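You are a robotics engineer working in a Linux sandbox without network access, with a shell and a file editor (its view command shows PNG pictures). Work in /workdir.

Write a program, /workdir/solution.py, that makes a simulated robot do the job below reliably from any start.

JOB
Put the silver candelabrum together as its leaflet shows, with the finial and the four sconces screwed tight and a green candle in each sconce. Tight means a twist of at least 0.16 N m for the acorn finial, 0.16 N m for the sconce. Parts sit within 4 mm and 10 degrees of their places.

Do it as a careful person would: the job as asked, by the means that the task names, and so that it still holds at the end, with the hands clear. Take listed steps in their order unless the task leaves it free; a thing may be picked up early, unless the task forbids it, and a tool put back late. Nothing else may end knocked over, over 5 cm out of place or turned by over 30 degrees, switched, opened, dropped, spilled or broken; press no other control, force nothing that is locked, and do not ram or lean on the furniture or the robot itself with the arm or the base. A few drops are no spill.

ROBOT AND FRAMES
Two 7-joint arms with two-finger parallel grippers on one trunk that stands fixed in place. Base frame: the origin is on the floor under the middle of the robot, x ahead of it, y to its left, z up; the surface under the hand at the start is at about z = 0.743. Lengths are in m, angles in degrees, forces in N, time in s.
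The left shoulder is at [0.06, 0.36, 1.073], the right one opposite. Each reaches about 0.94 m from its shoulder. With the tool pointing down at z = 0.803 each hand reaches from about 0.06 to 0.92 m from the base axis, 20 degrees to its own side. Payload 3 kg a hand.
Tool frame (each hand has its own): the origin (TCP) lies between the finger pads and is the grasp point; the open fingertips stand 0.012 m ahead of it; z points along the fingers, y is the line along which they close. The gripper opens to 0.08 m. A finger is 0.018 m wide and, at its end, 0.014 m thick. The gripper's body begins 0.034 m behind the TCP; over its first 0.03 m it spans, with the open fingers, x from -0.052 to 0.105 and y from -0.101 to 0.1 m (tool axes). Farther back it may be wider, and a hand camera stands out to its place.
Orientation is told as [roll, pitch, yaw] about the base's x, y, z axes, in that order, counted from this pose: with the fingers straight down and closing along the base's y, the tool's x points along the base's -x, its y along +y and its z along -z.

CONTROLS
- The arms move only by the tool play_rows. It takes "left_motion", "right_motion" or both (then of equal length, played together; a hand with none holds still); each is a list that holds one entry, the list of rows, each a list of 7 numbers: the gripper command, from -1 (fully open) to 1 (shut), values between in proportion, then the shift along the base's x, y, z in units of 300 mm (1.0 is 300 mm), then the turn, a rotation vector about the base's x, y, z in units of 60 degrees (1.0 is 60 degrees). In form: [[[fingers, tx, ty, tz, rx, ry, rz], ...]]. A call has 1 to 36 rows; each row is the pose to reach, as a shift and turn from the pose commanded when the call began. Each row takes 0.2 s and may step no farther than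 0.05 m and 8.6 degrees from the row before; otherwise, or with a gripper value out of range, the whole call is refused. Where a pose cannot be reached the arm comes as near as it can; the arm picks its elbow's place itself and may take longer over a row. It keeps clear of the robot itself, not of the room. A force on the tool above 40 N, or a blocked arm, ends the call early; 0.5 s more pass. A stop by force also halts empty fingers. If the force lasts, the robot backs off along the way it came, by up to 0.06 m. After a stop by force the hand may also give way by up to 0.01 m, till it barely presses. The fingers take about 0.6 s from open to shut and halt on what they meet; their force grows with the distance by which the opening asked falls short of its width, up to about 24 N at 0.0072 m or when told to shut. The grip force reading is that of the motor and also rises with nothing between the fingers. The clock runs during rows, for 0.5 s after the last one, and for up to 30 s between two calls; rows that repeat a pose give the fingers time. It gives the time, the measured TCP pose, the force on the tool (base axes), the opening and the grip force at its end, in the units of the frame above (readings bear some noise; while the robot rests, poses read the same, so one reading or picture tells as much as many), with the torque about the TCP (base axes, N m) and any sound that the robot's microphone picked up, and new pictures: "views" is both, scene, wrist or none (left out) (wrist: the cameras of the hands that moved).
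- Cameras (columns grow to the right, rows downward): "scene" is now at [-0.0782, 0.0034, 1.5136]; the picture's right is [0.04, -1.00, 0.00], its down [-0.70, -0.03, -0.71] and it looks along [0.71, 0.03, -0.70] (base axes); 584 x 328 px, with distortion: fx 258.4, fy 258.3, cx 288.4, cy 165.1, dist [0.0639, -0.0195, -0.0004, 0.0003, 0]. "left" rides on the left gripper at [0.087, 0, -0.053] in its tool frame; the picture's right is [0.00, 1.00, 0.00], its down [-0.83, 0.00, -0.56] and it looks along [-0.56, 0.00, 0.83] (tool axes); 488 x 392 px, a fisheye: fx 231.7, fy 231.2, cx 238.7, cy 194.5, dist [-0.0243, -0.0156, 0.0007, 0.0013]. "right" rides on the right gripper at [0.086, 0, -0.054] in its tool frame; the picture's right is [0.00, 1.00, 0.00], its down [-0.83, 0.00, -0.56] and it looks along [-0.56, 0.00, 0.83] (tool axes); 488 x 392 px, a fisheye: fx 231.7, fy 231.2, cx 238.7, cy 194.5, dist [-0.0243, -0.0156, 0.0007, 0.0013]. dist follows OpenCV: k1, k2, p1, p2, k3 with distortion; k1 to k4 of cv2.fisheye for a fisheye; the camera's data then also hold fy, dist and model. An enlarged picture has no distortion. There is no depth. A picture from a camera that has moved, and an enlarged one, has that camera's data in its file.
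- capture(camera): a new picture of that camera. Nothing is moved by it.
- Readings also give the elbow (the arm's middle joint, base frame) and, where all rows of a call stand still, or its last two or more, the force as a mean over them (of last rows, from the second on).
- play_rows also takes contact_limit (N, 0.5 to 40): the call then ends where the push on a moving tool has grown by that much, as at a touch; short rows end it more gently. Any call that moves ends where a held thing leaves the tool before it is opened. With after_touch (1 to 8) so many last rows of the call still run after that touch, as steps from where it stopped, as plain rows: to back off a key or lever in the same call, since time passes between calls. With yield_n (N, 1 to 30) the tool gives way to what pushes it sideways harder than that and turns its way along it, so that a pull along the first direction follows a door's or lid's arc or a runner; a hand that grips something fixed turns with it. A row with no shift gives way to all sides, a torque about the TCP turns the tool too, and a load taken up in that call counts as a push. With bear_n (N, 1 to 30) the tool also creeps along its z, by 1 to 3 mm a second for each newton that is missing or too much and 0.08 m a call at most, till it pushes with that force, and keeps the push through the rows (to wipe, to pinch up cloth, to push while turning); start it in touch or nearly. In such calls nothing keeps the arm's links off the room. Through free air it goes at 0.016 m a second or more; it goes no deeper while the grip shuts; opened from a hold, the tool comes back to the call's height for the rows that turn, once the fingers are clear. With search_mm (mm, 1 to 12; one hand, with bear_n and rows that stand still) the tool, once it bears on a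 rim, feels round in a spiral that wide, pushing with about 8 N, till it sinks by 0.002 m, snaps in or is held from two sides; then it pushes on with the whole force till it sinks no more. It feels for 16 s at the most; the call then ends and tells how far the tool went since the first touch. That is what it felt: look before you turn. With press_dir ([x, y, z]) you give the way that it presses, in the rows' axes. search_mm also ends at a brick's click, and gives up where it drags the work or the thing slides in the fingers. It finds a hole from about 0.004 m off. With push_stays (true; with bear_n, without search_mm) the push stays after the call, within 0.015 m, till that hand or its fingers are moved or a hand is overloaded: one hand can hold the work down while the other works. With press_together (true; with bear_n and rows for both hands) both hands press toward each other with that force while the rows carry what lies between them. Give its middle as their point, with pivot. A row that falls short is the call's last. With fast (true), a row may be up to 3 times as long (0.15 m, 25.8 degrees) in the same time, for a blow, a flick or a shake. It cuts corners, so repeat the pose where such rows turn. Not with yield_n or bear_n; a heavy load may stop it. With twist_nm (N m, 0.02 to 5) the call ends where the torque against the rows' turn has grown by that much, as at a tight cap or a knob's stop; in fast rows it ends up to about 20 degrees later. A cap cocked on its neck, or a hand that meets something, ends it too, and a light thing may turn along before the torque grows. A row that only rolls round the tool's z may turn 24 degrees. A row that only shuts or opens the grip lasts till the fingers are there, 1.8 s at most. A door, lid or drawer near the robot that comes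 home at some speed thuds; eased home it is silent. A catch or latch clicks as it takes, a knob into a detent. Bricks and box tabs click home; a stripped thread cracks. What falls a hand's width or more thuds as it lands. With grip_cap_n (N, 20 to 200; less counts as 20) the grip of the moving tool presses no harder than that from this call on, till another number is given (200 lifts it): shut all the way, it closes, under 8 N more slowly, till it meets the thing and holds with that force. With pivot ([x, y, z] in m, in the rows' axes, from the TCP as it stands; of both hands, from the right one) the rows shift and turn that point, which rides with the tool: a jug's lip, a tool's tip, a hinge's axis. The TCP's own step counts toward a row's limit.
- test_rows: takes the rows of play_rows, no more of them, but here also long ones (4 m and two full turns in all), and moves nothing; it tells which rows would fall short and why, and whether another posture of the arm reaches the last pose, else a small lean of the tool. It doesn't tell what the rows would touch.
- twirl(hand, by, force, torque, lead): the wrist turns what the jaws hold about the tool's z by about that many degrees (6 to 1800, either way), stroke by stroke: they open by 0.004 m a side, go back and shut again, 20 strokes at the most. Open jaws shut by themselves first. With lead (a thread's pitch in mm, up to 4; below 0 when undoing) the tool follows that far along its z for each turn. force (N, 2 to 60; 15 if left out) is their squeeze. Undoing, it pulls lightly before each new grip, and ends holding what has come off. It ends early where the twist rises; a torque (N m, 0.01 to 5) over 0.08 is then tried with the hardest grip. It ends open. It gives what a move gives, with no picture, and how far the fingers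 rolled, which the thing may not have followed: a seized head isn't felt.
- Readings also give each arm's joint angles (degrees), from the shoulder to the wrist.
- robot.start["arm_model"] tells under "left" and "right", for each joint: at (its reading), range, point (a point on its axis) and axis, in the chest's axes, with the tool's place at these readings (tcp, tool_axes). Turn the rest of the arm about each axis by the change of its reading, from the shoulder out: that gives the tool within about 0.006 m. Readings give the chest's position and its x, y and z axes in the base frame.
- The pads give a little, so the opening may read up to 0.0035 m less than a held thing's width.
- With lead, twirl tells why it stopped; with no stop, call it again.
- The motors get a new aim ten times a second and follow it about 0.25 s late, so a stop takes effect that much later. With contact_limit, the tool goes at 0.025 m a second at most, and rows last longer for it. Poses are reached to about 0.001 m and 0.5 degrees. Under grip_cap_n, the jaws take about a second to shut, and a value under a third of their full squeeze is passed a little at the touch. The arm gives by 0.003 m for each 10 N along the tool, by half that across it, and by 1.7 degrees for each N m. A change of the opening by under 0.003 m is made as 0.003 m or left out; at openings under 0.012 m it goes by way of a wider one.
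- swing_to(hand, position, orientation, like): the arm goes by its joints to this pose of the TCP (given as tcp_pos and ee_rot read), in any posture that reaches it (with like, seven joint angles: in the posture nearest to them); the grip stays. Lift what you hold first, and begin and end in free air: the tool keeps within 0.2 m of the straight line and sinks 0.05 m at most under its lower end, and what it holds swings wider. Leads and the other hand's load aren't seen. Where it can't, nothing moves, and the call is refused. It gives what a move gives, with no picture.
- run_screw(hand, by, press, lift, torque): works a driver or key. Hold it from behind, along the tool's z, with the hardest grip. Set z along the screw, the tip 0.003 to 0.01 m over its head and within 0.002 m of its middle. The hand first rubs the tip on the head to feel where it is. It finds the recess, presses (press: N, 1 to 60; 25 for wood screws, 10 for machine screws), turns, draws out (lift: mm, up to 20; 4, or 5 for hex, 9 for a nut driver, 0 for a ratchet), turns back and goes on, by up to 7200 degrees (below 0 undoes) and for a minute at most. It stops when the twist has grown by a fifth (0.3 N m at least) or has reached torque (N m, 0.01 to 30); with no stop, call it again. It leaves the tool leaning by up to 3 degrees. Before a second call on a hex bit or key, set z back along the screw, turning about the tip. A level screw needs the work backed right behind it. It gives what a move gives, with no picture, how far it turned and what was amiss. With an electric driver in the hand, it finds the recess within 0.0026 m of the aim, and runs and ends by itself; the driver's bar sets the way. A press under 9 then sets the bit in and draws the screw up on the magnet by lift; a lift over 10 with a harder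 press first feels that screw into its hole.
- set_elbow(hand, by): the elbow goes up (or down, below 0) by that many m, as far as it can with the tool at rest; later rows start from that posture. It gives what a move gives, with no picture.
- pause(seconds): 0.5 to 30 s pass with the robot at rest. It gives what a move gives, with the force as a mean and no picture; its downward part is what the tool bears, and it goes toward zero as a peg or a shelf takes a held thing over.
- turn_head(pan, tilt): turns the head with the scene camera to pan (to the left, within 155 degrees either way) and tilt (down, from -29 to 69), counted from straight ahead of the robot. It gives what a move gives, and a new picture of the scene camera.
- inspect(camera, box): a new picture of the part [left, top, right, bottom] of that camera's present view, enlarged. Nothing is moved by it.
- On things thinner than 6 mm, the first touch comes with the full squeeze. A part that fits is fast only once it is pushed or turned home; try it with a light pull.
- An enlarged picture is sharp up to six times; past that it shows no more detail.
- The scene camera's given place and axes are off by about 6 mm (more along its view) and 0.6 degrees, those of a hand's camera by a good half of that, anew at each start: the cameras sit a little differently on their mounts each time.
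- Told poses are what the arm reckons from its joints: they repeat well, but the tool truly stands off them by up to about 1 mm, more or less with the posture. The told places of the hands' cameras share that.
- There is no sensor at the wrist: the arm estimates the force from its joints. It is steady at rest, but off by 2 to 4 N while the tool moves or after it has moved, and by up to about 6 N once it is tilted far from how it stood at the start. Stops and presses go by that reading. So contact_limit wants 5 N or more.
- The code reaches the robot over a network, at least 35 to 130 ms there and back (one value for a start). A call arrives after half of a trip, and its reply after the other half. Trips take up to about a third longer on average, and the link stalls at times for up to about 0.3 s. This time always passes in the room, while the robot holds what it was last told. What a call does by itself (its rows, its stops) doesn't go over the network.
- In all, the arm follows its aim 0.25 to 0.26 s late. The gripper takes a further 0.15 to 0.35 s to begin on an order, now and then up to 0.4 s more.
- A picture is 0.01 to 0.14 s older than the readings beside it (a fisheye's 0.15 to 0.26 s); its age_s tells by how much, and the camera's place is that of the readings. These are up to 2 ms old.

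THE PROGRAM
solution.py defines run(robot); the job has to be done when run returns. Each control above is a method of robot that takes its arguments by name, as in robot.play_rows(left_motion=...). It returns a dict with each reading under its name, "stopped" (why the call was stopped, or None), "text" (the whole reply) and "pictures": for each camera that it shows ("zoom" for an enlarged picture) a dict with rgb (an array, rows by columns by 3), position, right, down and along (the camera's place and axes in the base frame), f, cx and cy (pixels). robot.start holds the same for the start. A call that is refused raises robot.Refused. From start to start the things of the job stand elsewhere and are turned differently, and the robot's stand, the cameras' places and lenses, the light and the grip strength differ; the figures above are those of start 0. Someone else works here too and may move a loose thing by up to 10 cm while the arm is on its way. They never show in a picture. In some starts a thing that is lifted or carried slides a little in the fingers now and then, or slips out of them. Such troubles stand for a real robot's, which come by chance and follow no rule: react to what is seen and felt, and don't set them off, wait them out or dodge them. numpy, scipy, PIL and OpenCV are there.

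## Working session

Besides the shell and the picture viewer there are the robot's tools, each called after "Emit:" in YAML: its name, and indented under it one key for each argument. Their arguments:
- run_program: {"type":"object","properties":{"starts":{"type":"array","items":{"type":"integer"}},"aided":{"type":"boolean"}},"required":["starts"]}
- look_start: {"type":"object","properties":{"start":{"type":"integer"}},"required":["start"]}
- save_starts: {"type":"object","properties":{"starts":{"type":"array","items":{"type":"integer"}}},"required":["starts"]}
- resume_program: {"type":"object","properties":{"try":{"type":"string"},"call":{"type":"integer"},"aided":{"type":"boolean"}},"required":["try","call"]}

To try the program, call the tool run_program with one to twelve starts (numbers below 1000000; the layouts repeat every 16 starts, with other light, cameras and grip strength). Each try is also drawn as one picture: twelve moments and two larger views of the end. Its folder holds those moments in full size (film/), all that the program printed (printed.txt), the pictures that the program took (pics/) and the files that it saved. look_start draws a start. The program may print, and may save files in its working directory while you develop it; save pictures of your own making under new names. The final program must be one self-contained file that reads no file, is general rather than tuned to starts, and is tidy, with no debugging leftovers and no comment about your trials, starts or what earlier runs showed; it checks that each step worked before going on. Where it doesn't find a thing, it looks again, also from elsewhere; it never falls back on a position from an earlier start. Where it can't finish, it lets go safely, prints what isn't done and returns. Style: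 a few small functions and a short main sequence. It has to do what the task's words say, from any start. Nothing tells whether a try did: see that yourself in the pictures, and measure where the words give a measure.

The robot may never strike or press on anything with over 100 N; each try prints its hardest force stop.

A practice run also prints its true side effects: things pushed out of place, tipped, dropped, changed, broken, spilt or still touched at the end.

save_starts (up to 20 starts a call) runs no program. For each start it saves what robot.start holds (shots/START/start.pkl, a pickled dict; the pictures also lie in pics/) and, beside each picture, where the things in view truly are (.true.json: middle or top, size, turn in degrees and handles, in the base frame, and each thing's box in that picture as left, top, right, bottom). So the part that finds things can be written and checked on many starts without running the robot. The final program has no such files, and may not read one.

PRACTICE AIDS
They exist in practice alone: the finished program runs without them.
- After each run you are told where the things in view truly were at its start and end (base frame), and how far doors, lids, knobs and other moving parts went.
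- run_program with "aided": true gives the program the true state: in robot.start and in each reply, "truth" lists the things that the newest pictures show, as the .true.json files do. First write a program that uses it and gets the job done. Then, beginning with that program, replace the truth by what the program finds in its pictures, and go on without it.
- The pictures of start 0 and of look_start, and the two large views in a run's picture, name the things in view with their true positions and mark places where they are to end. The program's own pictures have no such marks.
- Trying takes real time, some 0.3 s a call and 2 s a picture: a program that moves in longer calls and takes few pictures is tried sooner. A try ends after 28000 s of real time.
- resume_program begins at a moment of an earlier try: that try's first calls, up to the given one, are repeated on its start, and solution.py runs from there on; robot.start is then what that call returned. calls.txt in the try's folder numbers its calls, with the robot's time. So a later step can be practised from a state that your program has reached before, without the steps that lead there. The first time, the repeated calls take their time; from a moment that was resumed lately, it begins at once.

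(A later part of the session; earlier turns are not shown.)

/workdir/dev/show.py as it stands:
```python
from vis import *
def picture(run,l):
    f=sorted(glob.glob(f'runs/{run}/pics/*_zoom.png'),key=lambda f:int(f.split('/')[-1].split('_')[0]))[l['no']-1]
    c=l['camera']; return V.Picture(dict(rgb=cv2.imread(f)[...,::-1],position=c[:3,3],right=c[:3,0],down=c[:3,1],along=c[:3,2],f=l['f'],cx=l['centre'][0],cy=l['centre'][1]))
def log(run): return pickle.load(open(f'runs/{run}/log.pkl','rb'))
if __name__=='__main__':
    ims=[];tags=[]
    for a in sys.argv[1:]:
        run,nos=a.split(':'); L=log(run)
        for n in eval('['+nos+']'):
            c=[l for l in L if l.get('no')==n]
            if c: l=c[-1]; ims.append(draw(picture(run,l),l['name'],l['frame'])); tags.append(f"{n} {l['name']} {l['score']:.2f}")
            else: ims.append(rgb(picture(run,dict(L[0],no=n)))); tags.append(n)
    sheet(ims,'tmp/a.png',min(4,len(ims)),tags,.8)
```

```bash
cd /workdir && cut -c1-260 runs/021_start1/trace.txt
```

```text
[16 24s]   SHORT right [0.592 0.058 0.91 ] [-7.1 -5.7  0.1] [-0.2 -0.4 -0.2] [32.2, 64.6, 14.9, 39.3, -11.3, 111.8, 3.8]
[26 36s]   mount [-0.9  4.8 -2.1] [ 0.24 -0.2   0.52] [0.5638 0.0341 0.7494] 0.43
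[26 36s] SURVEY 0.7414 [0.741] 16 fo[0.701 0.117] pa[0.564 0.034] pa[ 0.68 -0.01] pa[ 0.765 -0.007] pa[0.849 0.081] sc[ 0.696 -0.087] sc[ 0.751 -0.083] sc[ 0.599 -0.107] sc[ 0.866 -0.087] br[0.774 0.284] st[0.602 0.219] ca[ 0.833 -0.16 ] ca[ 0.715 -0.173] ca[ 
[30 62s]   #13 foot 0.03 d [-10.1   3.7   0. ] 0.0 err [45.3  7.6  0.9] tilt 0
[31 64s]   SHORT right [0.769 0.17  0.939] [-66.6 -50.5   0.5] [-0.2 -0.2 -0. ] [37.6, 64.1, -2.5, 36.6, 2.5, 79.2, -1.4]
[32 64s]   #14 foot 0.07 d [-8.3  4.   0. ] 0.0 err [47.1  8.   0.9] tilt 0
[32 64s] MISHAP the foot is not seen where it is expected
[41 77s] SURVEY 0.7414 [0.741] 16 fo[0.646 0.112] pa[0.564 0.034] pa[ 0.68 -0.01] pa[ 0.765 -0.006] pa[0.849 0.081] sc[ 0.696 -0.087] sc[ 0.752 -0.083] sc[ 0.6   -0.107] sc[ 0.866 -0.086] br[0.774 0.284] st[0.602 0.219] ca[ 0.833 -0.161] ca[ 0.715 -0.173] ca[ 
[43 98s]   #19 foot 0.73 d [0.1 0.5 0. ] 0.0 err [ 0.1 -0.8  0.9] tilt 0
[43 98s] PICK right foot [0.646 0.112 0.854] y-1 t0
[49 110s] SPOT [ 0.652 -0.441  0.741]
[59 134s]   #20 foot 0.62 d [-0.3 -0.6  0. ] 0.0 err [-0.7 -0.5  0.9] tilt 0
[64 146s]   #21 stem 0.77 d [1.  0.6 0. ] 0.0 err [ 1.1 -1.3  0.4] tilt 0
[64 146s] PICK right stem [0.603 0.22  0.787] y178 t35
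[74 167s]   #22 rod 0.80 d [ 0.5 -0.2  0. ] 0.9 err [-0.1 -0.7  0.9] tilt 0
[79 184s] INSERT stem [ 0.9 -0.1  0.6] [-1.5, 1.4, -0.2] w 37.4
[86 193s]   #23 stem 0.72 d [0.4 0.  0.1] 0.0 err [-0.7 -0.7  0.5] tilt 0
[92 205s]   #24 branch 0.76 d [ 7.1  6.4 -3.1] 0.2 err [ 6.   4.7 -2.7] tilt 0
[92 205s] PICK left branch [0.774 0.284 0.769] y6 t0
[98 216s] SPOT [0.622 0.146 0.741]
[109 241s]   #25 branch 0.69 d [ 0.4 -0.5  0. ] 0.3 err [ 0.4 -1.2  0.4] tilt 0
[109 241s] PICK right branch [0.622 0.146 0.769] y27 t0
[119 262s]   #26 stem 0.66 d [0.5 0.2 0. ] 0.0 err [-0.7 -0.5  0.4] tilt 0
[123 272s] INSERT branch [-0.2  0.5  0.2] [-1.3, 0.9, -2.3] w 28.8
[128 279s]   #27 branch 0.73 d [-0.   0.  -0.8] 0.1 err [-0.7 -0.5 -0.4] tilt 0
[134 293s]   #28 finial 0.64 d [ 0.2 -0.2  0. ] 0.0 err [ 0.8 -1.7  0.4] tilt 0
[134 293s] PICK right finial [0.573 0.32  0.758] y180 t28
[140 304s] SPOT [0.605 0.128 0.741]
[154 330s]   #29 finial 0.65 d [0.1 0.9 0. ] 0.0 err [-0.1 -0.6  0.4] tilt 0
[154 330s] PICK right finial [0.605 0.128 0.755] y-3 t0
[164 350s]   #30 hub 0.77 d [-0.3  0.1  0. ] 0.0 err [-1.  -0.5  0.4] tilt 0
[168 358s] INSERT finial [ 0.1 -0.2  0.3] [-3.1, 1.2, 1.0] w 24.4
[213 450s] TIGHT finial -49 [ 0.3  0.1 84.7] 2179 -270:0.03 270:0.06 -271:0.11 144:0.11 5:0.2 5:0.09 5:0.02 5:0.12 5:0.09 5:0.23 5:0.28 5:0.25 5:0.33 5:0.5
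[218 460s]   #31 pan 0.86 d [-0.2  0.2  0. ] 0.0 err [-0.3 -0.8  0.4] tilt 0
[218 460s] PICK right pan [0.564 0.034 0.755] y-1 t0
[228 479s]   #32 stud 0.86 d [ 0.4 -1.7  0. ] 0.0 
[232 488s] INSERT pan [-0.7 -0.7  0.3] [-0.7, 0.5, 0.2] w 45.8
[237 494s]   #33 pan 0.64 d [ 0.1 -0.7 -0.4] 0.0 err [-0.6 -1.3 -0. ] tilt 0
[241 502s]   #34 pan 0.85 d [-0.2 -0.2  0. ] 0.0 err [-0.2 -1.4  0.4] tilt 0
[241 502s] PICK right pan [ 0.68  -0.01   0.755] y61 t0
[251 522s]   #35 stud 0.85 d [-1.2  0.4  0. ] 0.0 
[255 531s] INSERT pan [0.1 0.6 0.3] [-1.6, 1.6, 0.7] w 46.8
[260 536s]   #36 pan 0.69 d [ 0.7  0.3 -0.3] 0.0 err [-0.9 -0.7  0.1] tilt 0
[264 546s]   #37 pan 0.83 d [-0.3 -0.5  0. ] 0.0 err [-0.1 -1.9  0.4] tilt 0
[264 546s] PICK right pan [ 0.765 -0.007  0.755] y56 t0
[273 564s]   #38 stud 0.83 d [0.5 1.8 0. ] 0.0 
[277 574s] INSERT pan [-0.2  0.   0.1] [-0.5, 1.1, 2.1] w 46.4
[281 578s]   #39 pan 0.67 d [-0.1 -0.2 -0.5] 0.0 err [-0.5 -0.5 -0.1] tilt 0
[287 592s]   #40 pan 0.83 d [-7.  -4.  -4.1] 0.0 err [-7.1 -5.2 -3.7] tilt 0
[287 592s] PICK left pan [0.849 0.081 0.757] y-176 t20
[293 603s] SPOT [0.703 0.027 0.741]
[308 634s]   #41 pan 0.82 d [-1.3  0.   0. ] 0.0 err [-0.8 -1.1  0.4] tilt 0
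[308 634s] PICK right pan [0.701 0.027 0.755] y25 t0
[317 652s]   #42 stud 0.80 d [ 2.2 -0.1  0. ] 0.0 
[321 661s] INSERT pan [-0.   0.2  0. ] [-1.8, 1.4, 0.2] w 46.4
[325 665s]   #43 pan 0.67 d [ 0.8 -0.1 -0.3] 0.0 err [-0.6 -0.7  0.1] tilt 0
[329 672s]   #44 sconce 0.83 d [0.3 0.6 0. ] 0.0 err [-0.  -0.5  0.4] tilt 0
[329 672s] PICK right sconce [ 0.6   -0.106  0.769] y-33 t0
[338 690s]   #45 pan 0.57 d [ 0.4 -2.4  0. ] 0.0 err [-0.7 -1.3  0.4] tilt 0
[342 699s] INSERT sconce [ 0.3  0.3 -0.1] [1.4, 0.3, 0.4] w 28.9
[370 752s]   SHORT right [ 0.739 -0.444  0.995] [-2.4  4.1  0.3] [-0.5 -0.  -0. ] [3.5, 27.6, -12.5, 91.9, 7.5, 61.2, 6.3]
[370 752s] TIGHT sconce -44 [-1.1 -0.2 85.1] 1096 271:0.07 -270:0.14 271:0.15 -271:0.15 147:0.21 5:0.11 5:0.14 5:0.18 5:0.14 5:0.12 5:0.3 5:0.35 5:0.52 5:0.62
[374 760s]   #46 sconce 0.82 d [0.1 0.6 0. ] 0.0 err [-0.4 -0.4  0.4] tilt 0
[374 760s] PICK right sconce [ 0.697 -0.086  0.769] y-76 t0
[383 779s]   #47 pan 0.73 d [-4.3 -1.4  0. ] 0.0 err [-0.7 -0.8  0.4] tilt 0
[387 788s] INSERT sconce [-0.2 -0.2  0.3] [-0.6, 0.1, 1.9] w 29.8
[415 840s]   SHORT right [ 0.65  -0.53   0.995] [1.4 2.3 1.4] [-0.  -0.   0.5] [0.3, 16.5, -17.3, 108.9, 6.0, 55.8, 6.5]
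[415 840s] TIGHT sconce -45 [ 0.2  0.8 85. ] 1095 270:-0.06 -270:0.21 271:0.1 -271:0.03 146:0.13 5:0.13 5:0.12 5:0.07 5:0.13 5:0.17 5:0.27 5:0.31 5:0.55 5:0.42
[419 849s]   #48 sconce 0.83 d [-0.1  0.8  0. ] 0.0 err [-0.5 -0.7  0.4] tilt 0
[419 849s] PICK right sconce [ 0.751 -0.082  0.769] y-89 t0
[428 868s]   #49 pan 0.64 d [0.5 3.  0. ] 0.0 err [-0.4 -1.1  0.4] tilt 0
[432 877s]   STOP play_rows ose now lies on the row's line, as far along as the tool got [-0.4, -1.3, 0.4] [0.2, 1.3, 2.1]
[432 877s] INSERT sconce [-1.  0. -0.] [0.2, 1.3, 2.1] w 30.2
[458 928s] TIGHT sconce -34 [-0.5 -0.3 85.1] 1084 270:0.17 -271:0.13 270:0.01 -270:0.06 270:0.14 -270:0.13 153:-0.01 5:0.07 5:0.1 5:0.1 5:0.05 5:0.24 5:0.34 5:0.56
[462 933s]   #50 candle 0.75 d [ 0.4 -0.3  0. ] 0.0 err [-0.3 -1.1  0.4] tilt 0
[462 933s] PICK right candle [ 0.834 -0.161  0.822] y23 t0
[468 945s] SPOT [0.634 0.087 0.741]
[470 947s]   STOP play_rows ng left the tool; the commanded pose is now the measured one [-0.2, -1.3, -0.3] [-1.6, 0.1, 0.7]
[470 947s] MISHAP the candle has slipped
[482 963s] SURVEY 0.7414 [0.741] 16 sc[ 0.866 -0.087] ca[ 0.773 -0.167] ca[ 0.781 -0.104] ca[ 0.714 -0.173] ca[ 0.655 -0.179]
[484 975s]   #55 sconce 0.06 d [-3.3  1.5 -1.3] 0.0 err [81.6 82.5  2.1] tilt 0
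[486 977s]   #56 sconce 0.21 d [ 1.1 -0.5  2. ] 0.0 err [86.1 80.5  5.4] tilt 0
[490 982s]   #57 candle 0.69 d [ 4.  -2.8  0. ] 0.0 err [-0.7 -4.3  5.4] tilt 0
[490 982s] PICK right candle [ 0.785 -0.106  0.822] y63 t10
[496 993s] SPOT [0.649 0.076 0.741]
[502 1006s]   STOP play_rows ose now lies on the row's line, as far along as the tool got [0.7, -1.9, 0.2] [-0.5, 1.3, 1.5]
[502 1006s]   SHORT right [0.65  0.075 0.817] [0.4 0.4 4.8] [ 0.2  0.  -0. ] [29.0, 55.5, 13.7, 70.1, -22.1, 62.9, -44.0]
[511 1022s]   #58 sconce 0.66 d [1.4 0.5 0. ] 0.0 err [ 0.  -1.4  0.4] tilt 0
[511 1022s] PICK right sconce [ 0.867 -0.086  0.769] y-169 t20
[517 1033s] SPOT [ 0.673 -0.044  0.741]
[530 1061s]   #59 sconce 0.72 d [-0.9 -0.3  0. ] 0.0 err [-0.3 -1.8  0.4] tilt 0
[530 1061s] PICK right sconce [ 0.672 -0.044  0.769] y22 t0
[539 1078s]   #60 pan 0.69 d [ 2.1 -0.3  0. ] 0.0 err [-0.9 -1.3  0.4] tilt 0
[543 1087s] INSERT sconce [0.1 0.5 0.3] [1.6, 2.4, 1.9] w 30.2
[571 1139s] TIGHT sconce -45 [-0.7 -0.3 85. ] 1094 270:0.04 -271:-0.02 270:0.0 -270:0.13 142:0.08 5:0.04 5:0.11 5:0.15 5:0.13 5:0.08 5:0.12 5:0.26 5:0.38 5:0.59
[576 1146s]   #61 candle 0.73 d [0.6 3.6 0. ] 0.0 err [-0.1 -0.8  0.4] tilt 0
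[576 1146s] PICK right candle [0.65  0.079 0.817] y-3 t0
[586 1166s]   #62 sconce 0.83 d [ 0.5 -2.   0. ] 0.0 err [-0.4 -0.8  0.4] tilt 0
[590 1175s] INSERT candle [ 0.1 -0.3  0.4] [0.6, 1.0, 0.2] w 19.8
[594 1179s]   #63 candle 0.71 d [ 1.4 -0.5 -2. ] 0.0 err [ 1.  -1.2 -1.6] tilt 0
[598 1185s]   #64 candle 0.76 d [0.6 0.1 0. ] 0.0 err [-1.2 -0.7  0.4] tilt 0
[598 1185s] PICK right candle [ 0.774 -0.167  0.822] y-0 t8
[605 1200s]   SHORT right [ 0.774 -0.167  1.106] [-8.6 -1.8  0.4] [-0. -0.  0.] [18.9, 49.9, -9.7, 36.3, 7.0, 101.9, -2.1]
[607 1204s]   #65 sconce 0.78 d [-2.2  1.3  0. ] 0.0 err [-0.9 -0.7  0.4] tilt 0
[611 1217s] INSERT candle [-0.5  0.2  0. ] [-1.7, 0.1, 1.2] w 19.4
[615 1221s]   #66 candle 0.74 d [ 1.2 -1.  -2. ] 0.0 err [ 0.3 -1.6 -1.6] tilt 0
[619 1228s]   #67 candle 0.74 d [ 0.2 -0.   0. ] 0.0 err [-0.7 -0.6  0.4] tilt 0
[619 1228s] PICK right candle [ 0.714 -0.173  0.822] y-1 t8
[628 1245s]   #68 sconce 0.80 d [0.8 3.9 0. ] 0.0 err [-1.1 -1.3  0.4] tilt 0
[632 1258s] INSERT candle [0.1 0.9 0. ] [-2.1, 0.7, 0.9] w 19.4
[636 1262s]   #69 candle 0.73 d [ 1.9  0.4 -2. ] 0.0 err [ 0.8 -0.8 -1.6] tilt 0
[640 1268s]   #70 candle 0.69 d [-0.7  0.3  0. ] 0.0 err [-0.8 -0.4  0.4] tilt 0
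[640 1268s] PICK right candle [ 0.654 -0.178  0.822] y-2 t0
[649 1284s]   #71 sconce 0.82 d [4.  0.4 0. ] 0.0 err [-0.1 -1.6  0.4] tilt 0
[653 1296s] INSERT candle [-0.3  0.3  0.4] [-1.0, -0.5, 0.1] w 19.4
[658 1302s]   #72 candle 0.71 d [ 0.8  0.2 -2. ] 0.0 err [ 0.7 -0.4 -1.6] tilt 0
```

View /workdir/runs/021_start1/film.png

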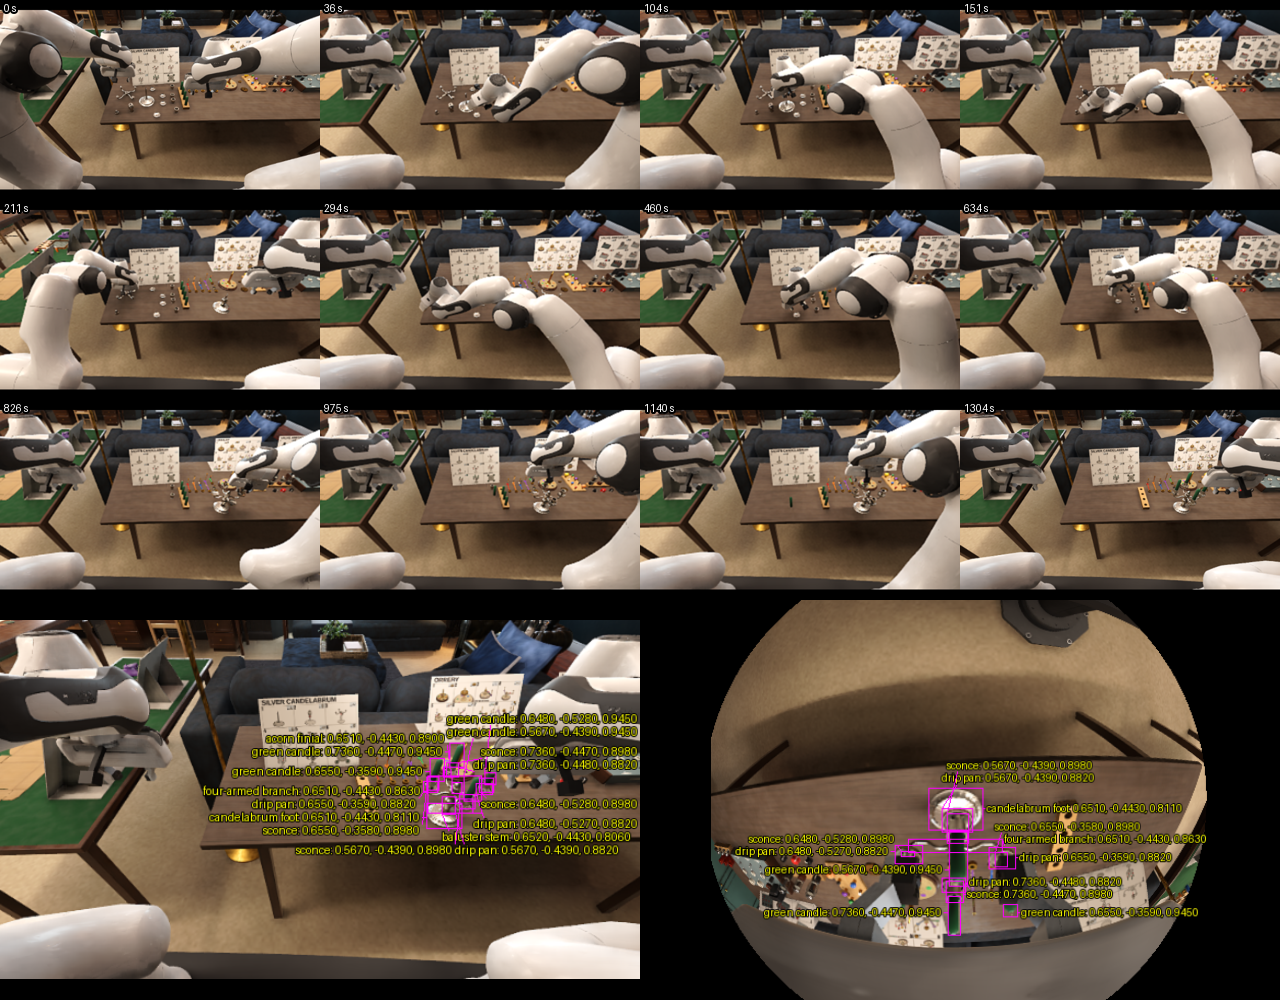

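```bash
cd /workdir && cut -c1-300 runs/021_start3/trace.txt | head -60; echo; cut -c1-330 runs/021_start0/trace.txt | head -30
```

```text
[16 24s]   SHORT right [ 0.671 -0.064  0.91 ] [-10.2  -4.3   0.3] [0.1 0.  0.2] [20.9, 66.0, 13.6, 36.4, -10.7, 113.4, 3.6]
[28 38s]   mount [-3.2  1.3  1.6] [ 0.3   0.17 -0.29] [ 0.6331 -0.0841  0.753 ] 0.37
[28 38s] SURVEY 0.745 [0.744] 16 fo[0.765 0.022] pa[ 0.705 -0.099] pa[ 0.633 -0.084] pa[ 0.785 -0.096] pa[ 0.878 -0.082] sc[ 0.66  -0.158] sc[ 0.772 -0.178] sc[ 0.558 -0.115] sc[ 0.874 -0.182] br[0.845 0.205] st[0.661 0.17 ] ca[ 0.817 -0.262] ca[ 0.698 -0.247] ca[ 0.639 -0.239] ca[ 0.755 -0.255] fi[
[31 60s]   #13 foot 0.56 d [-0.4  0.3  0. ] 0.0 err [0.3 0.6 0.5] tilt 0
[31 60s] PICK right foot [0.764 0.023 0.858] y174 t10
[37 72s] MISHAP the foot has slipped
[42 81s]   STOP play_rows ose now lies on the row's line, as far along as the tool got [-0.3, 1.3, -1.0] [1.7, -0.1, -8.0]
[42 81s]   SHORT right [0.764 0.023 0.858] [-0.8 -0.4  3.6] [-0.2  0.4  0.1] [13.7, 58.3, 23.5, 65.8, -26.9, 50.0, -161.5]
[55 102s] SURVEY 0.745 [0.744] 16 fo[0.763 0.022] pa[ 0.633 -0.084] pa[ 0.705 -0.1  ] pa[ 0.785 -0.096] pa[ 0.878 -0.082] sc[ 0.66  -0.158] sc[ 0.558 -0.115] sc[ 0.772 -0.178] sc[ 0.875 -0.182] br[0.845 0.205] st[0.661 0.17 ] ca[ 0.817 -0.262] ca[ 0.757 -0.255] ca[ 0.698 -0.247] ca[ 0.639 -0.239] fi
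[59 129s]   #18 foot 0.59 d [-0.4  0.8  0. ] 0.0 err [0.  1.1 0.5] tilt 0
[59 129s] PICK right foot [0.763 0.023 0.858] y-179 t10
[65 141s] SPOT [ 0.605 -0.528  0.745]
[75 164s]   #19 foot 0.53 d [0.8 0.4 0. ] 0.0 err [ 1.1 -0.4  0.5] tilt 0
[79 173s]   #20 stem 0.71 d [ 0.5 -0.2  0. ] 0.0 err [0.7 0.1 1. ] tilt 0
[79 173s] PICK right stem [0.662 0.17  0.791] y176 t35
[89 194s]   #21 rod 0.76 d [-0.6 -0.3  0. ] 29.6 err [ 0.4 -0.7  0.5] tilt 0
[94 212s] INSERT stem [ 0.4 -0.4 -0.2] [1.2, -0.4, -2.3] w 38.6
[101 221s]   #22 stem 0.70 d [ 0.2 -0.1 -0.1] 0.0 err [-0.3  0.3  0.9] tilt 0
[108 236s]   #23 branch 0.45 d [ 3.2 -2.7 -1.4] 0.4 err [ 2.6 -2.6 -0.3] tilt 0
[108 236s] PICK left branch [0.845 0.205 0.773] y-164 t10
[114 248s] SPOT [0.673 0.069 0.745]
[129 280s]   #24 branch 0.78 d [ 0.8 -0.8  0. ] 0.0 err [ 0.3 -0.2  1. ] tilt 0
[129 280s] PICK right branch [0.673 0.068 0.773] y39 t0
[141 303s]   #25 stem 0.60 d [0.4 0.1 0. ] 0.0 err [-0.2  0.5  1. ] tilt 0
[145 314s] INSERT branch [-0.1  0.2  0.2] [1.1, 0.4, -2.2] w 28.8
[151 320s]   #26 branch 0.70 d [-0.1  0.1 -0.6] 0.0 err [-0.3  0.5  0.4] tilt 0
[157 331s]   #27 finial 0.67 d [-2.8  4.1  0.1] 0.0 err [-2.4  3.8  1.1] tilt 0
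[157 331s] PICK left finial [0.678 0.274 0.759] y0 t0
[163 343s] SPOT [0.616 0.14  0.745]
[177 370s]   #28 finial 0.64 d [-1.1  0.4  0. ] 0.0 err [0.5 0.3 1. ] tilt 0
[177 370s] PICK right finial [0.614 0.14  0.759] y1 t0
[187 391s]   #29 hub 0.69 d [0.2 0.  0. ] 0.0 err [-0.   0.5  1. ] tilt 0
[191 399s]   STOP play_rows ose now lies on the row's line, as far along as the tool got [-0.3, 1.3, 1.7] [-0.7, 0.8, -0.7]
[191 399s] INSERT finial [-0.5  0.  -0. ] [-0.7, 0.8, -0.7] w 25.6
[311 557s] MISHAP the finial does not tighten
[311 557s] TIGHT finial -405 [-0.1 -0.1  0. ] 2531 5:0.07 5:0.02 5:-0.19 5:-0.42 4:0.16 5:0.07 5:0.37 5:0.1 -261:-0.37 5:0.1 5:0.05 5:-0.21 5:-0.11 5:-0.13
[323 574s] SURVEY 0.745 [0.744] 16 pa[ 0.705 -0.099] pa[ 0.633 -0.084] pa[ 0.785 -0.096] pa[ 0.878 -0.082] sc[ 0.66  -0.158] sc[ 0.772 -0.178] sc[ 0.875 -0.182] sc[ 0.558 -0.115] ca[ 0.757 -0.255] ca[ 0.698 -0.247] ca[ 0.819 -0.263] ca[ 0.639 -0.239]
[325 591s]   #34 finial 0.38 d [-8.1  5.3  0. ] 0.0 err [-7.6  6.2 -0. ] tilt 0
[327 592s]   #35 finial 0.23 d [-3.5 12.   0. ] 0.0 err [-3.  12.9 -0. ] tilt 0
[327 592s] MISHAP the finial is not seen where it is expected
[327 592s] TIGHT finial -405 [ 139.4 -659.5 -127.6] 0 
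[336 603s] SURVEY 0.745 [0.744] 16 pa[ 0.633 -0.084] pa[ 0.705 -0.099] pa[ 0.785 -0.096] pa[ 0.878 -0.082] sc[ 0.66  -0.158] sc[ 0.772 -0.178] sc[ 0.558 -0.115] sc[ 0.874 -0.182] ca[ 0.817 -0.262] ca[ 0.698 -0.247] ca[ 0.639 -0.239] ca[ 0.755 -0.254]
[338 620s]   #40 finial 0.38 d [-7.7  5.9  0. ] 0.0 err [-7.4  6.6 -0. ] tilt 0
[340 621s]   #41 finial 0.41 d [0.2 0.4 0. ] 0.0 err [ 0.6  1.1 -0. ] tilt 0
[340 621s] PICK right finial [ 0.607 -0.527  0.887] y-20 t0
[400 678s]   STOP play_rows ng left the tool; the commanded pose is now the measured one [-1.1, 0.2, 1.3] [-1.0, 3.5, -2.0]
[414 690s]   STOP play_rows  after the stop); the commanded pose is now the measured one [-0.4, 0.7, 0.6] [1.2, 5.9, -3.0]
[416 693s] MISHAP the fingers missed the finial
[416 693s] TIGHT finial -730 [  45.5 -635.9 -207.3] 324 6:-0.06 5:-0.06 4:-0.12 5:0.0 5:-0.11 5:-0.09 5:0.02 5:-0.02 5:0.04 5:0.08 5:-0.13 5:-0.04 5:-0.15 -8:-0.1
[417 696s]   SHORT right [ 0.608 -0.514  0.945] [-1.6 -4.7 -1.3] [ 0.6 -0.5  0.5] [-0.4, 13.5, -16.2, 121.6, 5.1, 46.0, 69.1]
[426 706s] SURVEY 0.745 [0.744] 16 pa[ 0.633 -0.084] pa[ 0.705 -0.1  ] pa[ 0.785 -0.096] pa[ 0.878 -0.082] sc[ 0.66  -0.158] sc[ 0.772 -0.178] sc[ 0.558 -0.115] sc[ 0.874 -0.182] ca[ 0.817 -0.262] ca[ 0.756 -0.255] ca[ 0.698 -0.247] ca[ 0.639 -0.239]
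[428 724s]   #46 finial 0.47 d [-0.4  0.4  0. ] 0.0 err [ 0.5  0.5 -0.9] tilt 0
[428 724s] PICK right finial [ 0.62  -0.529  0.887] y63 t0
[510 798s]   STOP play_rows ng left the tool; the commanded pose is now the measured one [0.1, 1.2, 0.9] [-0.6, 6.0, -2.5]
[519 810s] MISHAP the fingers missed the finial
[519 810s] TIGHT finial -1135 [  41.6 -604.6 -211.6] 402 5:-0.14 5:0.06 5:0.03 5:-0.16 5:-0.17 5:0.05 5:0.1 6:-0.29 5:0.0 5:-0.32 5:-0.1 5:-0.17 5:-0.09 -261:-0.22
[531 827s] SURVEY 0.745 [0.744] 16 pa[ 0.705 -0.099] pa[ 0.633 -0.084] pa[ 0.785 -0.096] pa[ 0.878 -0.082] sc[ 0.66  -0.158] sc[ 0.772 -0.178] sc[ 0.875 -0.183] sc[ 0.558 -0.115] ca[ 0.756 -0.255] ca[ 0.698 -0.247] ca[ 0.818 -0.263] ca[ 0.639 -0.239]
[533 844s]   #51 finial 0.54 d [-1.1  8.   0. ] 0.0 err [ 0.9  9.  -2. ] tilt 0
[533 844s] MISHAP there is no way to grip the finial
[533 844s] TIGHT finial -1135 [ 106.1 -624.9 -130.1] 0 

[16 23s]   SHORT right [0.669 0.044 0.91 ] [-52.3 -35.4   0.5] [-0.2 -0.1  0.1] [27.7, 65.2, 15.0, 38.1, -11.6, 112.6, 3.9]
[28 37s]   mount [-3.5 -2.   1.6] [ 0.34  0.13 -0.15] [0.6301 0.018  0.7515] 0.35
[28 37s] SURVEY 0.7435 [0.743] 16 fo[0.713 0.133] pa[0.63  0.018] pa[0.705 0.007] pa[ 0.776 -0.   ] pa[0.868 0.028] sc[ 0.725 -0.109] sc[ 0.776 -0.072] sc[0.565 0.003] sc[ 0.866 -0.074] br[0.777 0.33 ] st[0.648 0.259] ca[ 0.776 -0.171] ca[ 0.716 -0.175] ca[ 0.597 -0.183] ca[ 0.657 -0.179] fi[0.627 0.372]
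[31 59s]   #13 foot 0.52 d [0.1 0.4 0. ] 0.0 err [ 0.7 -0.1  1. ] tilt 0
[31 59s] PICK right foot [0.713 0.133 0.857] y-180 t10
[37 71s] SPOT [ 0.664 -0.429  0.744]
[47 94s]   #14 foot 0.45 d [0.3 1.  0. ] 0.0 err [0.  0.3 1. ] tilt 0
[51 102s]   #15 stem 0.72 d [0.3 0.2 0. ] 0.0 err [-0.2  0.2  0.5] tilt 0
[51 102s] PICK right stem [0.649 0.259 0.79 ] y179 t35
[59 118s]   STOP play_rows ng left the tool; the commanded pose is now the measured one [0.7, 2.1, -0.4] [-0.3, 0.9, -2.1]
[59 118s]   HEARD thud
[59 118s] MISHAP the stem has slipped
[72 136s] SURVEY 0.7435 [0.743] 16 pa[0.63  0.018] pa[0.705 0.007] pa[ 0.776 -0.   ] pa[0.868 0.027] sc[ 0.725 -0.109] sc[ 0.776 -0.072] sc[0.565 0.003] sc[ 0.866 -0.074] br[0.777 0.33 ] st[0.731 0.119] ca[ 0.776 -0.171] ca[ 0.716 -0.175] ca[ 0.597 -0.183] ca[ 0.657 -0.179] fi[0.627 0.372]
[76 162s]   #20 stem 0.15 d [-1.2 -0.5 -2. ] 0.0 err [ -68.6 -547.4   28.5] tilt 180
[82 169s]   #21 stem 0.06 d [ 2.5 -0.3 -2. ] 0.0 err [ -65.  -547.2   28.5] tilt 180
[88 182s]   #22 stem 0.46 d [1.3 0.6 0. ] 0.0 err [0.8 0.2 0.5] tilt 180
[88 182s] PICK right stem [0.733 0.119 0.79 ] y175 t35
[94 193s] MISHAP the fingers missed the stem
[105 209s] SURVEY 0.7435 [0.743] 16 pa[0.63  0.018] pa[ 0.776 -0.   ] pa[0.705 0.007] pa[0.868 0.027] sc[ 0.725 -0.109] sc[ 0.776 -0.072] sc[ 0.866 -0.075] sc[0.564 0.003] br[0.777 0.33 ] st[0.732 0.118] ca[ 0.776 -0.171] ca[ 0.716 -0.175] ca[ 0.597 -0.183] ca[ 0.657 -0.179] fi[0.627 0.373]
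[109 235s]   #27 stem 0.16 d [-0.  -0.6 -0.4] 0.0 
[114 240s]   #28 stem 0.07 d [ 2.5 -0.5 -2. ] 0.0 
[120 253s]   #29 stem 0.48 d [1.2 1.3 0. ] 0.0 
[120 253s] PICK right stem [0.733 0.119 0.79 ] y175 t35
[126 264s] MISHAP the fingers missed the stem
[137 281s] SURVEY 0.7435 [0.743] 16 pa[0.631 0.018] pa[0.705 0.007] pa[0.776 0.   ] pa[0.869 0.028] sc[ 0.725 -0.109] sc[ 0.776 -0.071] sc[0.565 0.003] sc[ 0.866 -0.074] br[0.778 0.33 ] st[0.732 0.119] ca[ 0.776 -0.171] ca[ 0.716 -0.175] ca[ 0.597 -0.183] ca[ 0.657 -0.179] fi[0.627 0.373]
[141 307s]   #34 stem 0.13 d [-0.  -0.7  0.3] 0.0 err [ -68.5 -547.4   30.9] tilt 180
[146 312s]   #35 stem 0.08 d [ 3.1 -0.3 -2. ] 0.0 err [ -65.4 -547.1   28.5] tilt 180
[153 326s]   #36 stem 0.45 d [1.2 0.4 0. ] 0.0 err [0.4 0.2 0.5] tilt 180
[153 326s] PICK right stem [0.733 0.119 0.79 ] y175 t35
[159 338s] MISHAP the fingers missed the stem
```

```bash
cd /workdir && ls runs/021_start3; sed -n '225,245p' runs/021_start3/calls.txt | cut -c1-250; grep -E '^(19[0-9]|22[0-9]|23[0-9]|24[0-5]) ' runs/021_start3/joints.txt; grep -E '^(5[2-9]|6[0-3]) ' runs/021_start0/joints.txt; grep -E '^(46[3-9]|47[0-3]) ' runs/021_start1/joints.txt; python3 dev/show.py 021_start0:15,22 021_start3:34,41
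```

```text
calls.txt
film
film.png
joints.txt
log.pkl
pics
printed.txt
solution.py
trace.txt
225 480.6 s play_rows
226 481.4 s play_rows
227 482.2 s play_rows
228 483.0 s play_rows
229 483.8 s play_rows
230 484.5 s play_rows
231 486.1 s play_rows
232 486.8 s play_rows
233 487.6 s play_rows
234 488.4 s play_rows
235 489.2 s play_rows
236 489.9 s play_rows
237 490.7 s play_rows
238 491.5 s play_rows
239 493.0 s play_rows
240 493.8 s play_rows
241 494.6 s play_rows
242 495.4 s play_rows
243 496.1 s play_rows
244 496.9 s play_rows
245 497.7 s play_rows
190 play_ r [ 0.607 -0.527  0.92 ] [  0   0 -14] [ 16  19 -34 122  15  44 -13] [0.2, 1.1, -1.0] 0.0256
191 play_ r [ 0.606 -0.528  0.894] [  0   0 -14] [ 14  21 -32 122  17  40 -15] [-0.7, 0.8, -0.7] 0.0256
192 play_ r [ 0.605 -0.528  0.894] [   0    0 -107] [ 30  27 -48 122  29  44  70] [-1.9, -1.2, 0.3] 0.0256
193 play_ r [ 0.605 -0.528  0.894] [   0    0 -107] [ 30  27 -48 122  29  43  70] [2.0, 0.3, -0.1] 0.0406
194 play_ r [ 0.606 -0.527  0.895] [  0   0 163] [ -15   18   -2  123    1   39 -181] [1.1, 0.6, -1.0] 0.0406
195 play_ r [ 0.606 -0.528  0.895] [  0   0 162] [ -14   18   -3  123    1   39 -180] [0.5, -0.2, -1.1] 0.0246
196 play_ r [ 0.606 -0.527  0.894] [   0    0 -107] [ 29  26 -47 122  28  43  71] [-1.8, 3.4, -0.4] 0.0245
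197 play_ r [ 0.606 -0.528  0.895] [   0    0 -107] [ 29  26 -47 122  28  43  71] [0.9, 1.9, -0.4] 0.0405
198 play_ r [ 0.606 -0.528  0.894] [  0   0 163] [ -14   18   -3  123    2   39 -182] [1.0, 0.7, -0.8] 0.0405
199 play_ r [ 0.606 -0.528  0.894] [  0   0 163] [ -14   18   -4  123    2   39 -182] [1.1, 0.8, -1.0] 0.0256
220 play_ r [ 0.606 -0.527  0.894] [   0   -1 -108] [ 30  27 -48 121  27  44  73] [0.8, 3.8, -1.1] 0.0245
221 play_ r [ 0.605 -0.528  0.894] [   0   -1 -107] [ 30  27 -48 121  27  44  72] [1.7, 1.4, -1.0] 0.0414
222 play_ r [ 0.606 -0.528  0.894] [  2   0 163] [ -14   18   -2  122   -1   40 -179] [2.1, 0.6, -1.2] 0.0414
223 play_ r [ 0.606 -0.528  0.895] [  2   0 163] [ -14   18   -3  122   -1   40 -178] [1.8, -0.1, -0.2] 0.0255
224 play_ r [ 0.605 -0.528  0.894] [-1  2 19] [  7  20 -24 122  10  40 -43] [-1.5, -0.2, -0.6] 0.0255
225 play_ r [ 0.605 -0.528  0.894] [-1  1 14] [ 10  20 -27 123  12  40 -39] [-1.9, -0.1, -0.1] 0.0255
226 play_ r [ 0.605 -0.527  0.894] [-1  1  9] [ 10  21 -27 122  12  40 -34] [-2.5, 0.3, -0.3] 0.0255
227 play_ r [ 0.605 -0.527  0.894] [-2  1  5] [ 11  21 -28 122  12  40 -29] [-2.4, 0.5, -0.2] 0.0255
228 play_ r [ 0.605 -0.527  0.894] [-2  1  0] [ 12  21 -29 122  12  40 -25] [-3.6, 0.9, 0.3] 0.0255
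229 play_ r [ 0.605 -0.527  0.894] [-2  1 -5] [ 13  21 -30 122  13  40 -20] [-2.6, 0.1, -0.1] 0.0255
230 play_ r [ 0.605 -0.527  0.894] [ -2   1 -10] [ 13  21 -30 122  14  41 -16] [-1.7, 0.3, -1.8] 0.0255
231 play_ r [ 0.606 -0.528  0.894] [ -2   0 -15] [ 14  21 -31 122  14  41 -11] [3.3, -1.0, -1.1] 0.0253
232 play_ r [ 0.606 -0.528  0.894] [ -2   0 -20] [ 15  22 -32 122  14  41  -6] [1.9, 0.0, -1.3] 0.0251
233 play_ r [ 0.606 -0.528  0.895] [ -2   0 -25] [ 15  22 -32 122  15  41  -1] [0.8, -0.5, -0.6] 0.0245
234 play_ r [ 0.606 -0.527  0.895] [ -2   0 -30] [ 16  22 -33 122  15  41   3] [0.7, 0.0, -0.9] 0.0245
235 play_ r [ 0.605 -0.527  0.895] [ -2   0 -35] [ 17  22 -34 122  16  41   8] [0.5, -0.2, -0.4] 0.0245
236 play_ r [ 0.605 -0.527  0.895] [ -2   0 -40] [ 18  22 -35 122  16  41  12] [1.7, 0.0, -0.5] 0.0245
237 play_ r [ 0.605 -0.527  0.895] [ -2  -1 -45] [ 18  22 -36 122  17  41  17] [2.4, -0.1, -0.6] 0.0245
238 play_ r [ 0.606 -0.527  0.895] [ -2  -1 -50] [ 19  22 -36 122  17  41  22] [1.3, 2.5, -0.4] 0.0251
239 play_ r [ 0.606 -0.527  0.895] [ -2  -1 -55] [ 20  23 -37 122  18  41  27] [2.0, 0.2, -1.7] 0.0253
240 play_ r [ 0.606 -0.528  0.895] [ -1  -1 -60] [ 22  23 -39 122  20  41  30] [1.8, 0.9, 1.6] 0.0255
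241 play_ r [ 0.606 -0.527  0.895] [ -1  -1 -65] [ 23  24 -40 122  20  42  35] [1.4, 0.5, -0.9] 0.0255
242 play_ r [ 0.606 -0.527  0.895] [ -1  -1 -70] [ 24  24 -41 122  21  42  40] [1.1, 0.3, -1.2] 0.0252
243 play_ r [ 0.606 -0.527  0.895] [ -1  -1 -75] [ 24  24 -42 122  21  42  44] [0.3, -0.1, 1.3] 0.0248
244 play_ r [ 0.606 -0.527  0.895] [ -1  -2 -80] [ 25  24 -43 122  22  42  49] [0.4, 0.3, -2.0] 0.0245
245 play_ r [ 0.606 -0.528  0.895] [ -1  -2 -85] [ 26  25 -43 122  22  42  53] [0.7, -0.2, -1.4] 0.0249
52 play_ r [0.649 0.259 0.875] [   0   35 -135] [  38   59   12   69  -25   18 -163] [-2.2, -1.0, -2.7] 0.0538
53 play_ r [0.648 0.259 0.795] [   0   35 -135] [  38   69   11   63  -26   14 -162] [-1.0, -0.4, -1.1] 0.0538
54 play_ r [0.648 0.259 0.795] [   0   35 -135] [  38   69   11   62  -26   15 -162] [-0.1, -0.1, -1.1] 0.0538
55 play_ r [0.65  0.259 0.789] [   0   35 -135] [  39   70   10   62  -26   15 -162] [-0.4, -1.5, -1.1] 0.0538
56 play_ r [0.649 0.259 0.79 ] [   0   35 -135] [  39   70   10   62  -27   15 -162] [-0.7, -1.2, -1.0] 0.0382
57 play_ r [0.649 0.26  0.814] [   0   35 -135] [  38   67   11   64  -27   16 -162] [-1.7, -1.0, -4.1] 0.0382
58 play_ r [0.649 0.259 0.898] [   0   35 -135] [  36   57   14   70  -27   20 -163] [-2.1, -0.4, -2.7] 0.0382
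59 play_ r [0.667 0.039 0.919] [  0  35 152] [ 62  40 -28  95 -25  38 -92] [-0.3, 0.9, -2.1] 0.0
60 pause r [0.667 0.039 0.919] [  0  35 152] [ 62  40 -28  95 -25  38 -92] [0.0, 1.1, -2.0] 0.0
61 play_ r [0.667 0.039 0.919] [  0  35 152] [ 62  40 -28  95 -25  38 -92] [-0.1, 1.2, -1.9] 0.0538
62 play_ r [ 0.643 -0.465  1.084] [ 0  3 -4] [ 43  16 -58 104  14  71 -15] [-1.4, 1.0, 0.1] 0.0538
63 play_ r [ 0.641 -0.515  1.1  ] [  0   0 -20] [ 41  16 -61 104  14  70  -5] [-0.3, 0.4, -1.1] 0.0538
463 play_ r [ 0.833 -0.161  0.907] [ 0  0 38] [ 13  62   3  44  -2  73 -22] [0.0, 1.0, 0.9] 0.0364
464 play_ r [ 0.834 -0.161  0.829] [ 0  0 38] [ 13  70   3  43  -3  67 -22] [-1.2, 1.2, -0.3] 0.0364
465 play_ r [ 0.833 -0.161  0.829] [ 0  0 38] [ 13  69   3  44  -3  67 -22] [-0.6, 1.1, -0.6] 0.0364
466 play_ r [ 0.834 -0.161  0.822] [ 0  0 38] [ 13  70   3  44  -3  67 -22] [-1.2, 1.2, -0.6] 0.0364
467 play_ r [ 0.834 -0.161  0.822] [ 0  0 38] [ 13  70   3  44  -3  67 -22] [-1.2, 1.1, -0.3] 0.0197
468 play_ r [ 0.833 -0.161  0.848] [ 0  0 38] [ 13  67   3  45  -3  68 -22] [0.3, 1.3, -0.5] 0.0197
469 play_ r [ 0.833 -0.161  0.866] [ 0  0 38] [ 13  65   3  45  -3  69 -22] [-0.5, 0.2, 0.0] 0.0197
470 play_ r [ 0.759 -0.068  0.866] [ 0  0 46] [ 19  52   5  70  -5  58 -21] [-1.6, 0.1, 0.7] 0.0
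471 pause r [ 0.759 -0.069  0.866] [ 0  0 45] [ 19  52   5  70  -5  59 -21] [-2.0, -0.1, 0.3] 0.0
472 play_ r [ 0.759 -0.069  0.866] [ 0  0 45] [ 19  52   5  70  -5  59 -21] [-1.9, 0.1, 0.2] 0.036
473 play_ r [ 0.759 -0.069  0.911] [ 0  0 45] [ 19  48   5  69  -4  63 -21] [-0.8, 0.0, 0.0] 0.036
```

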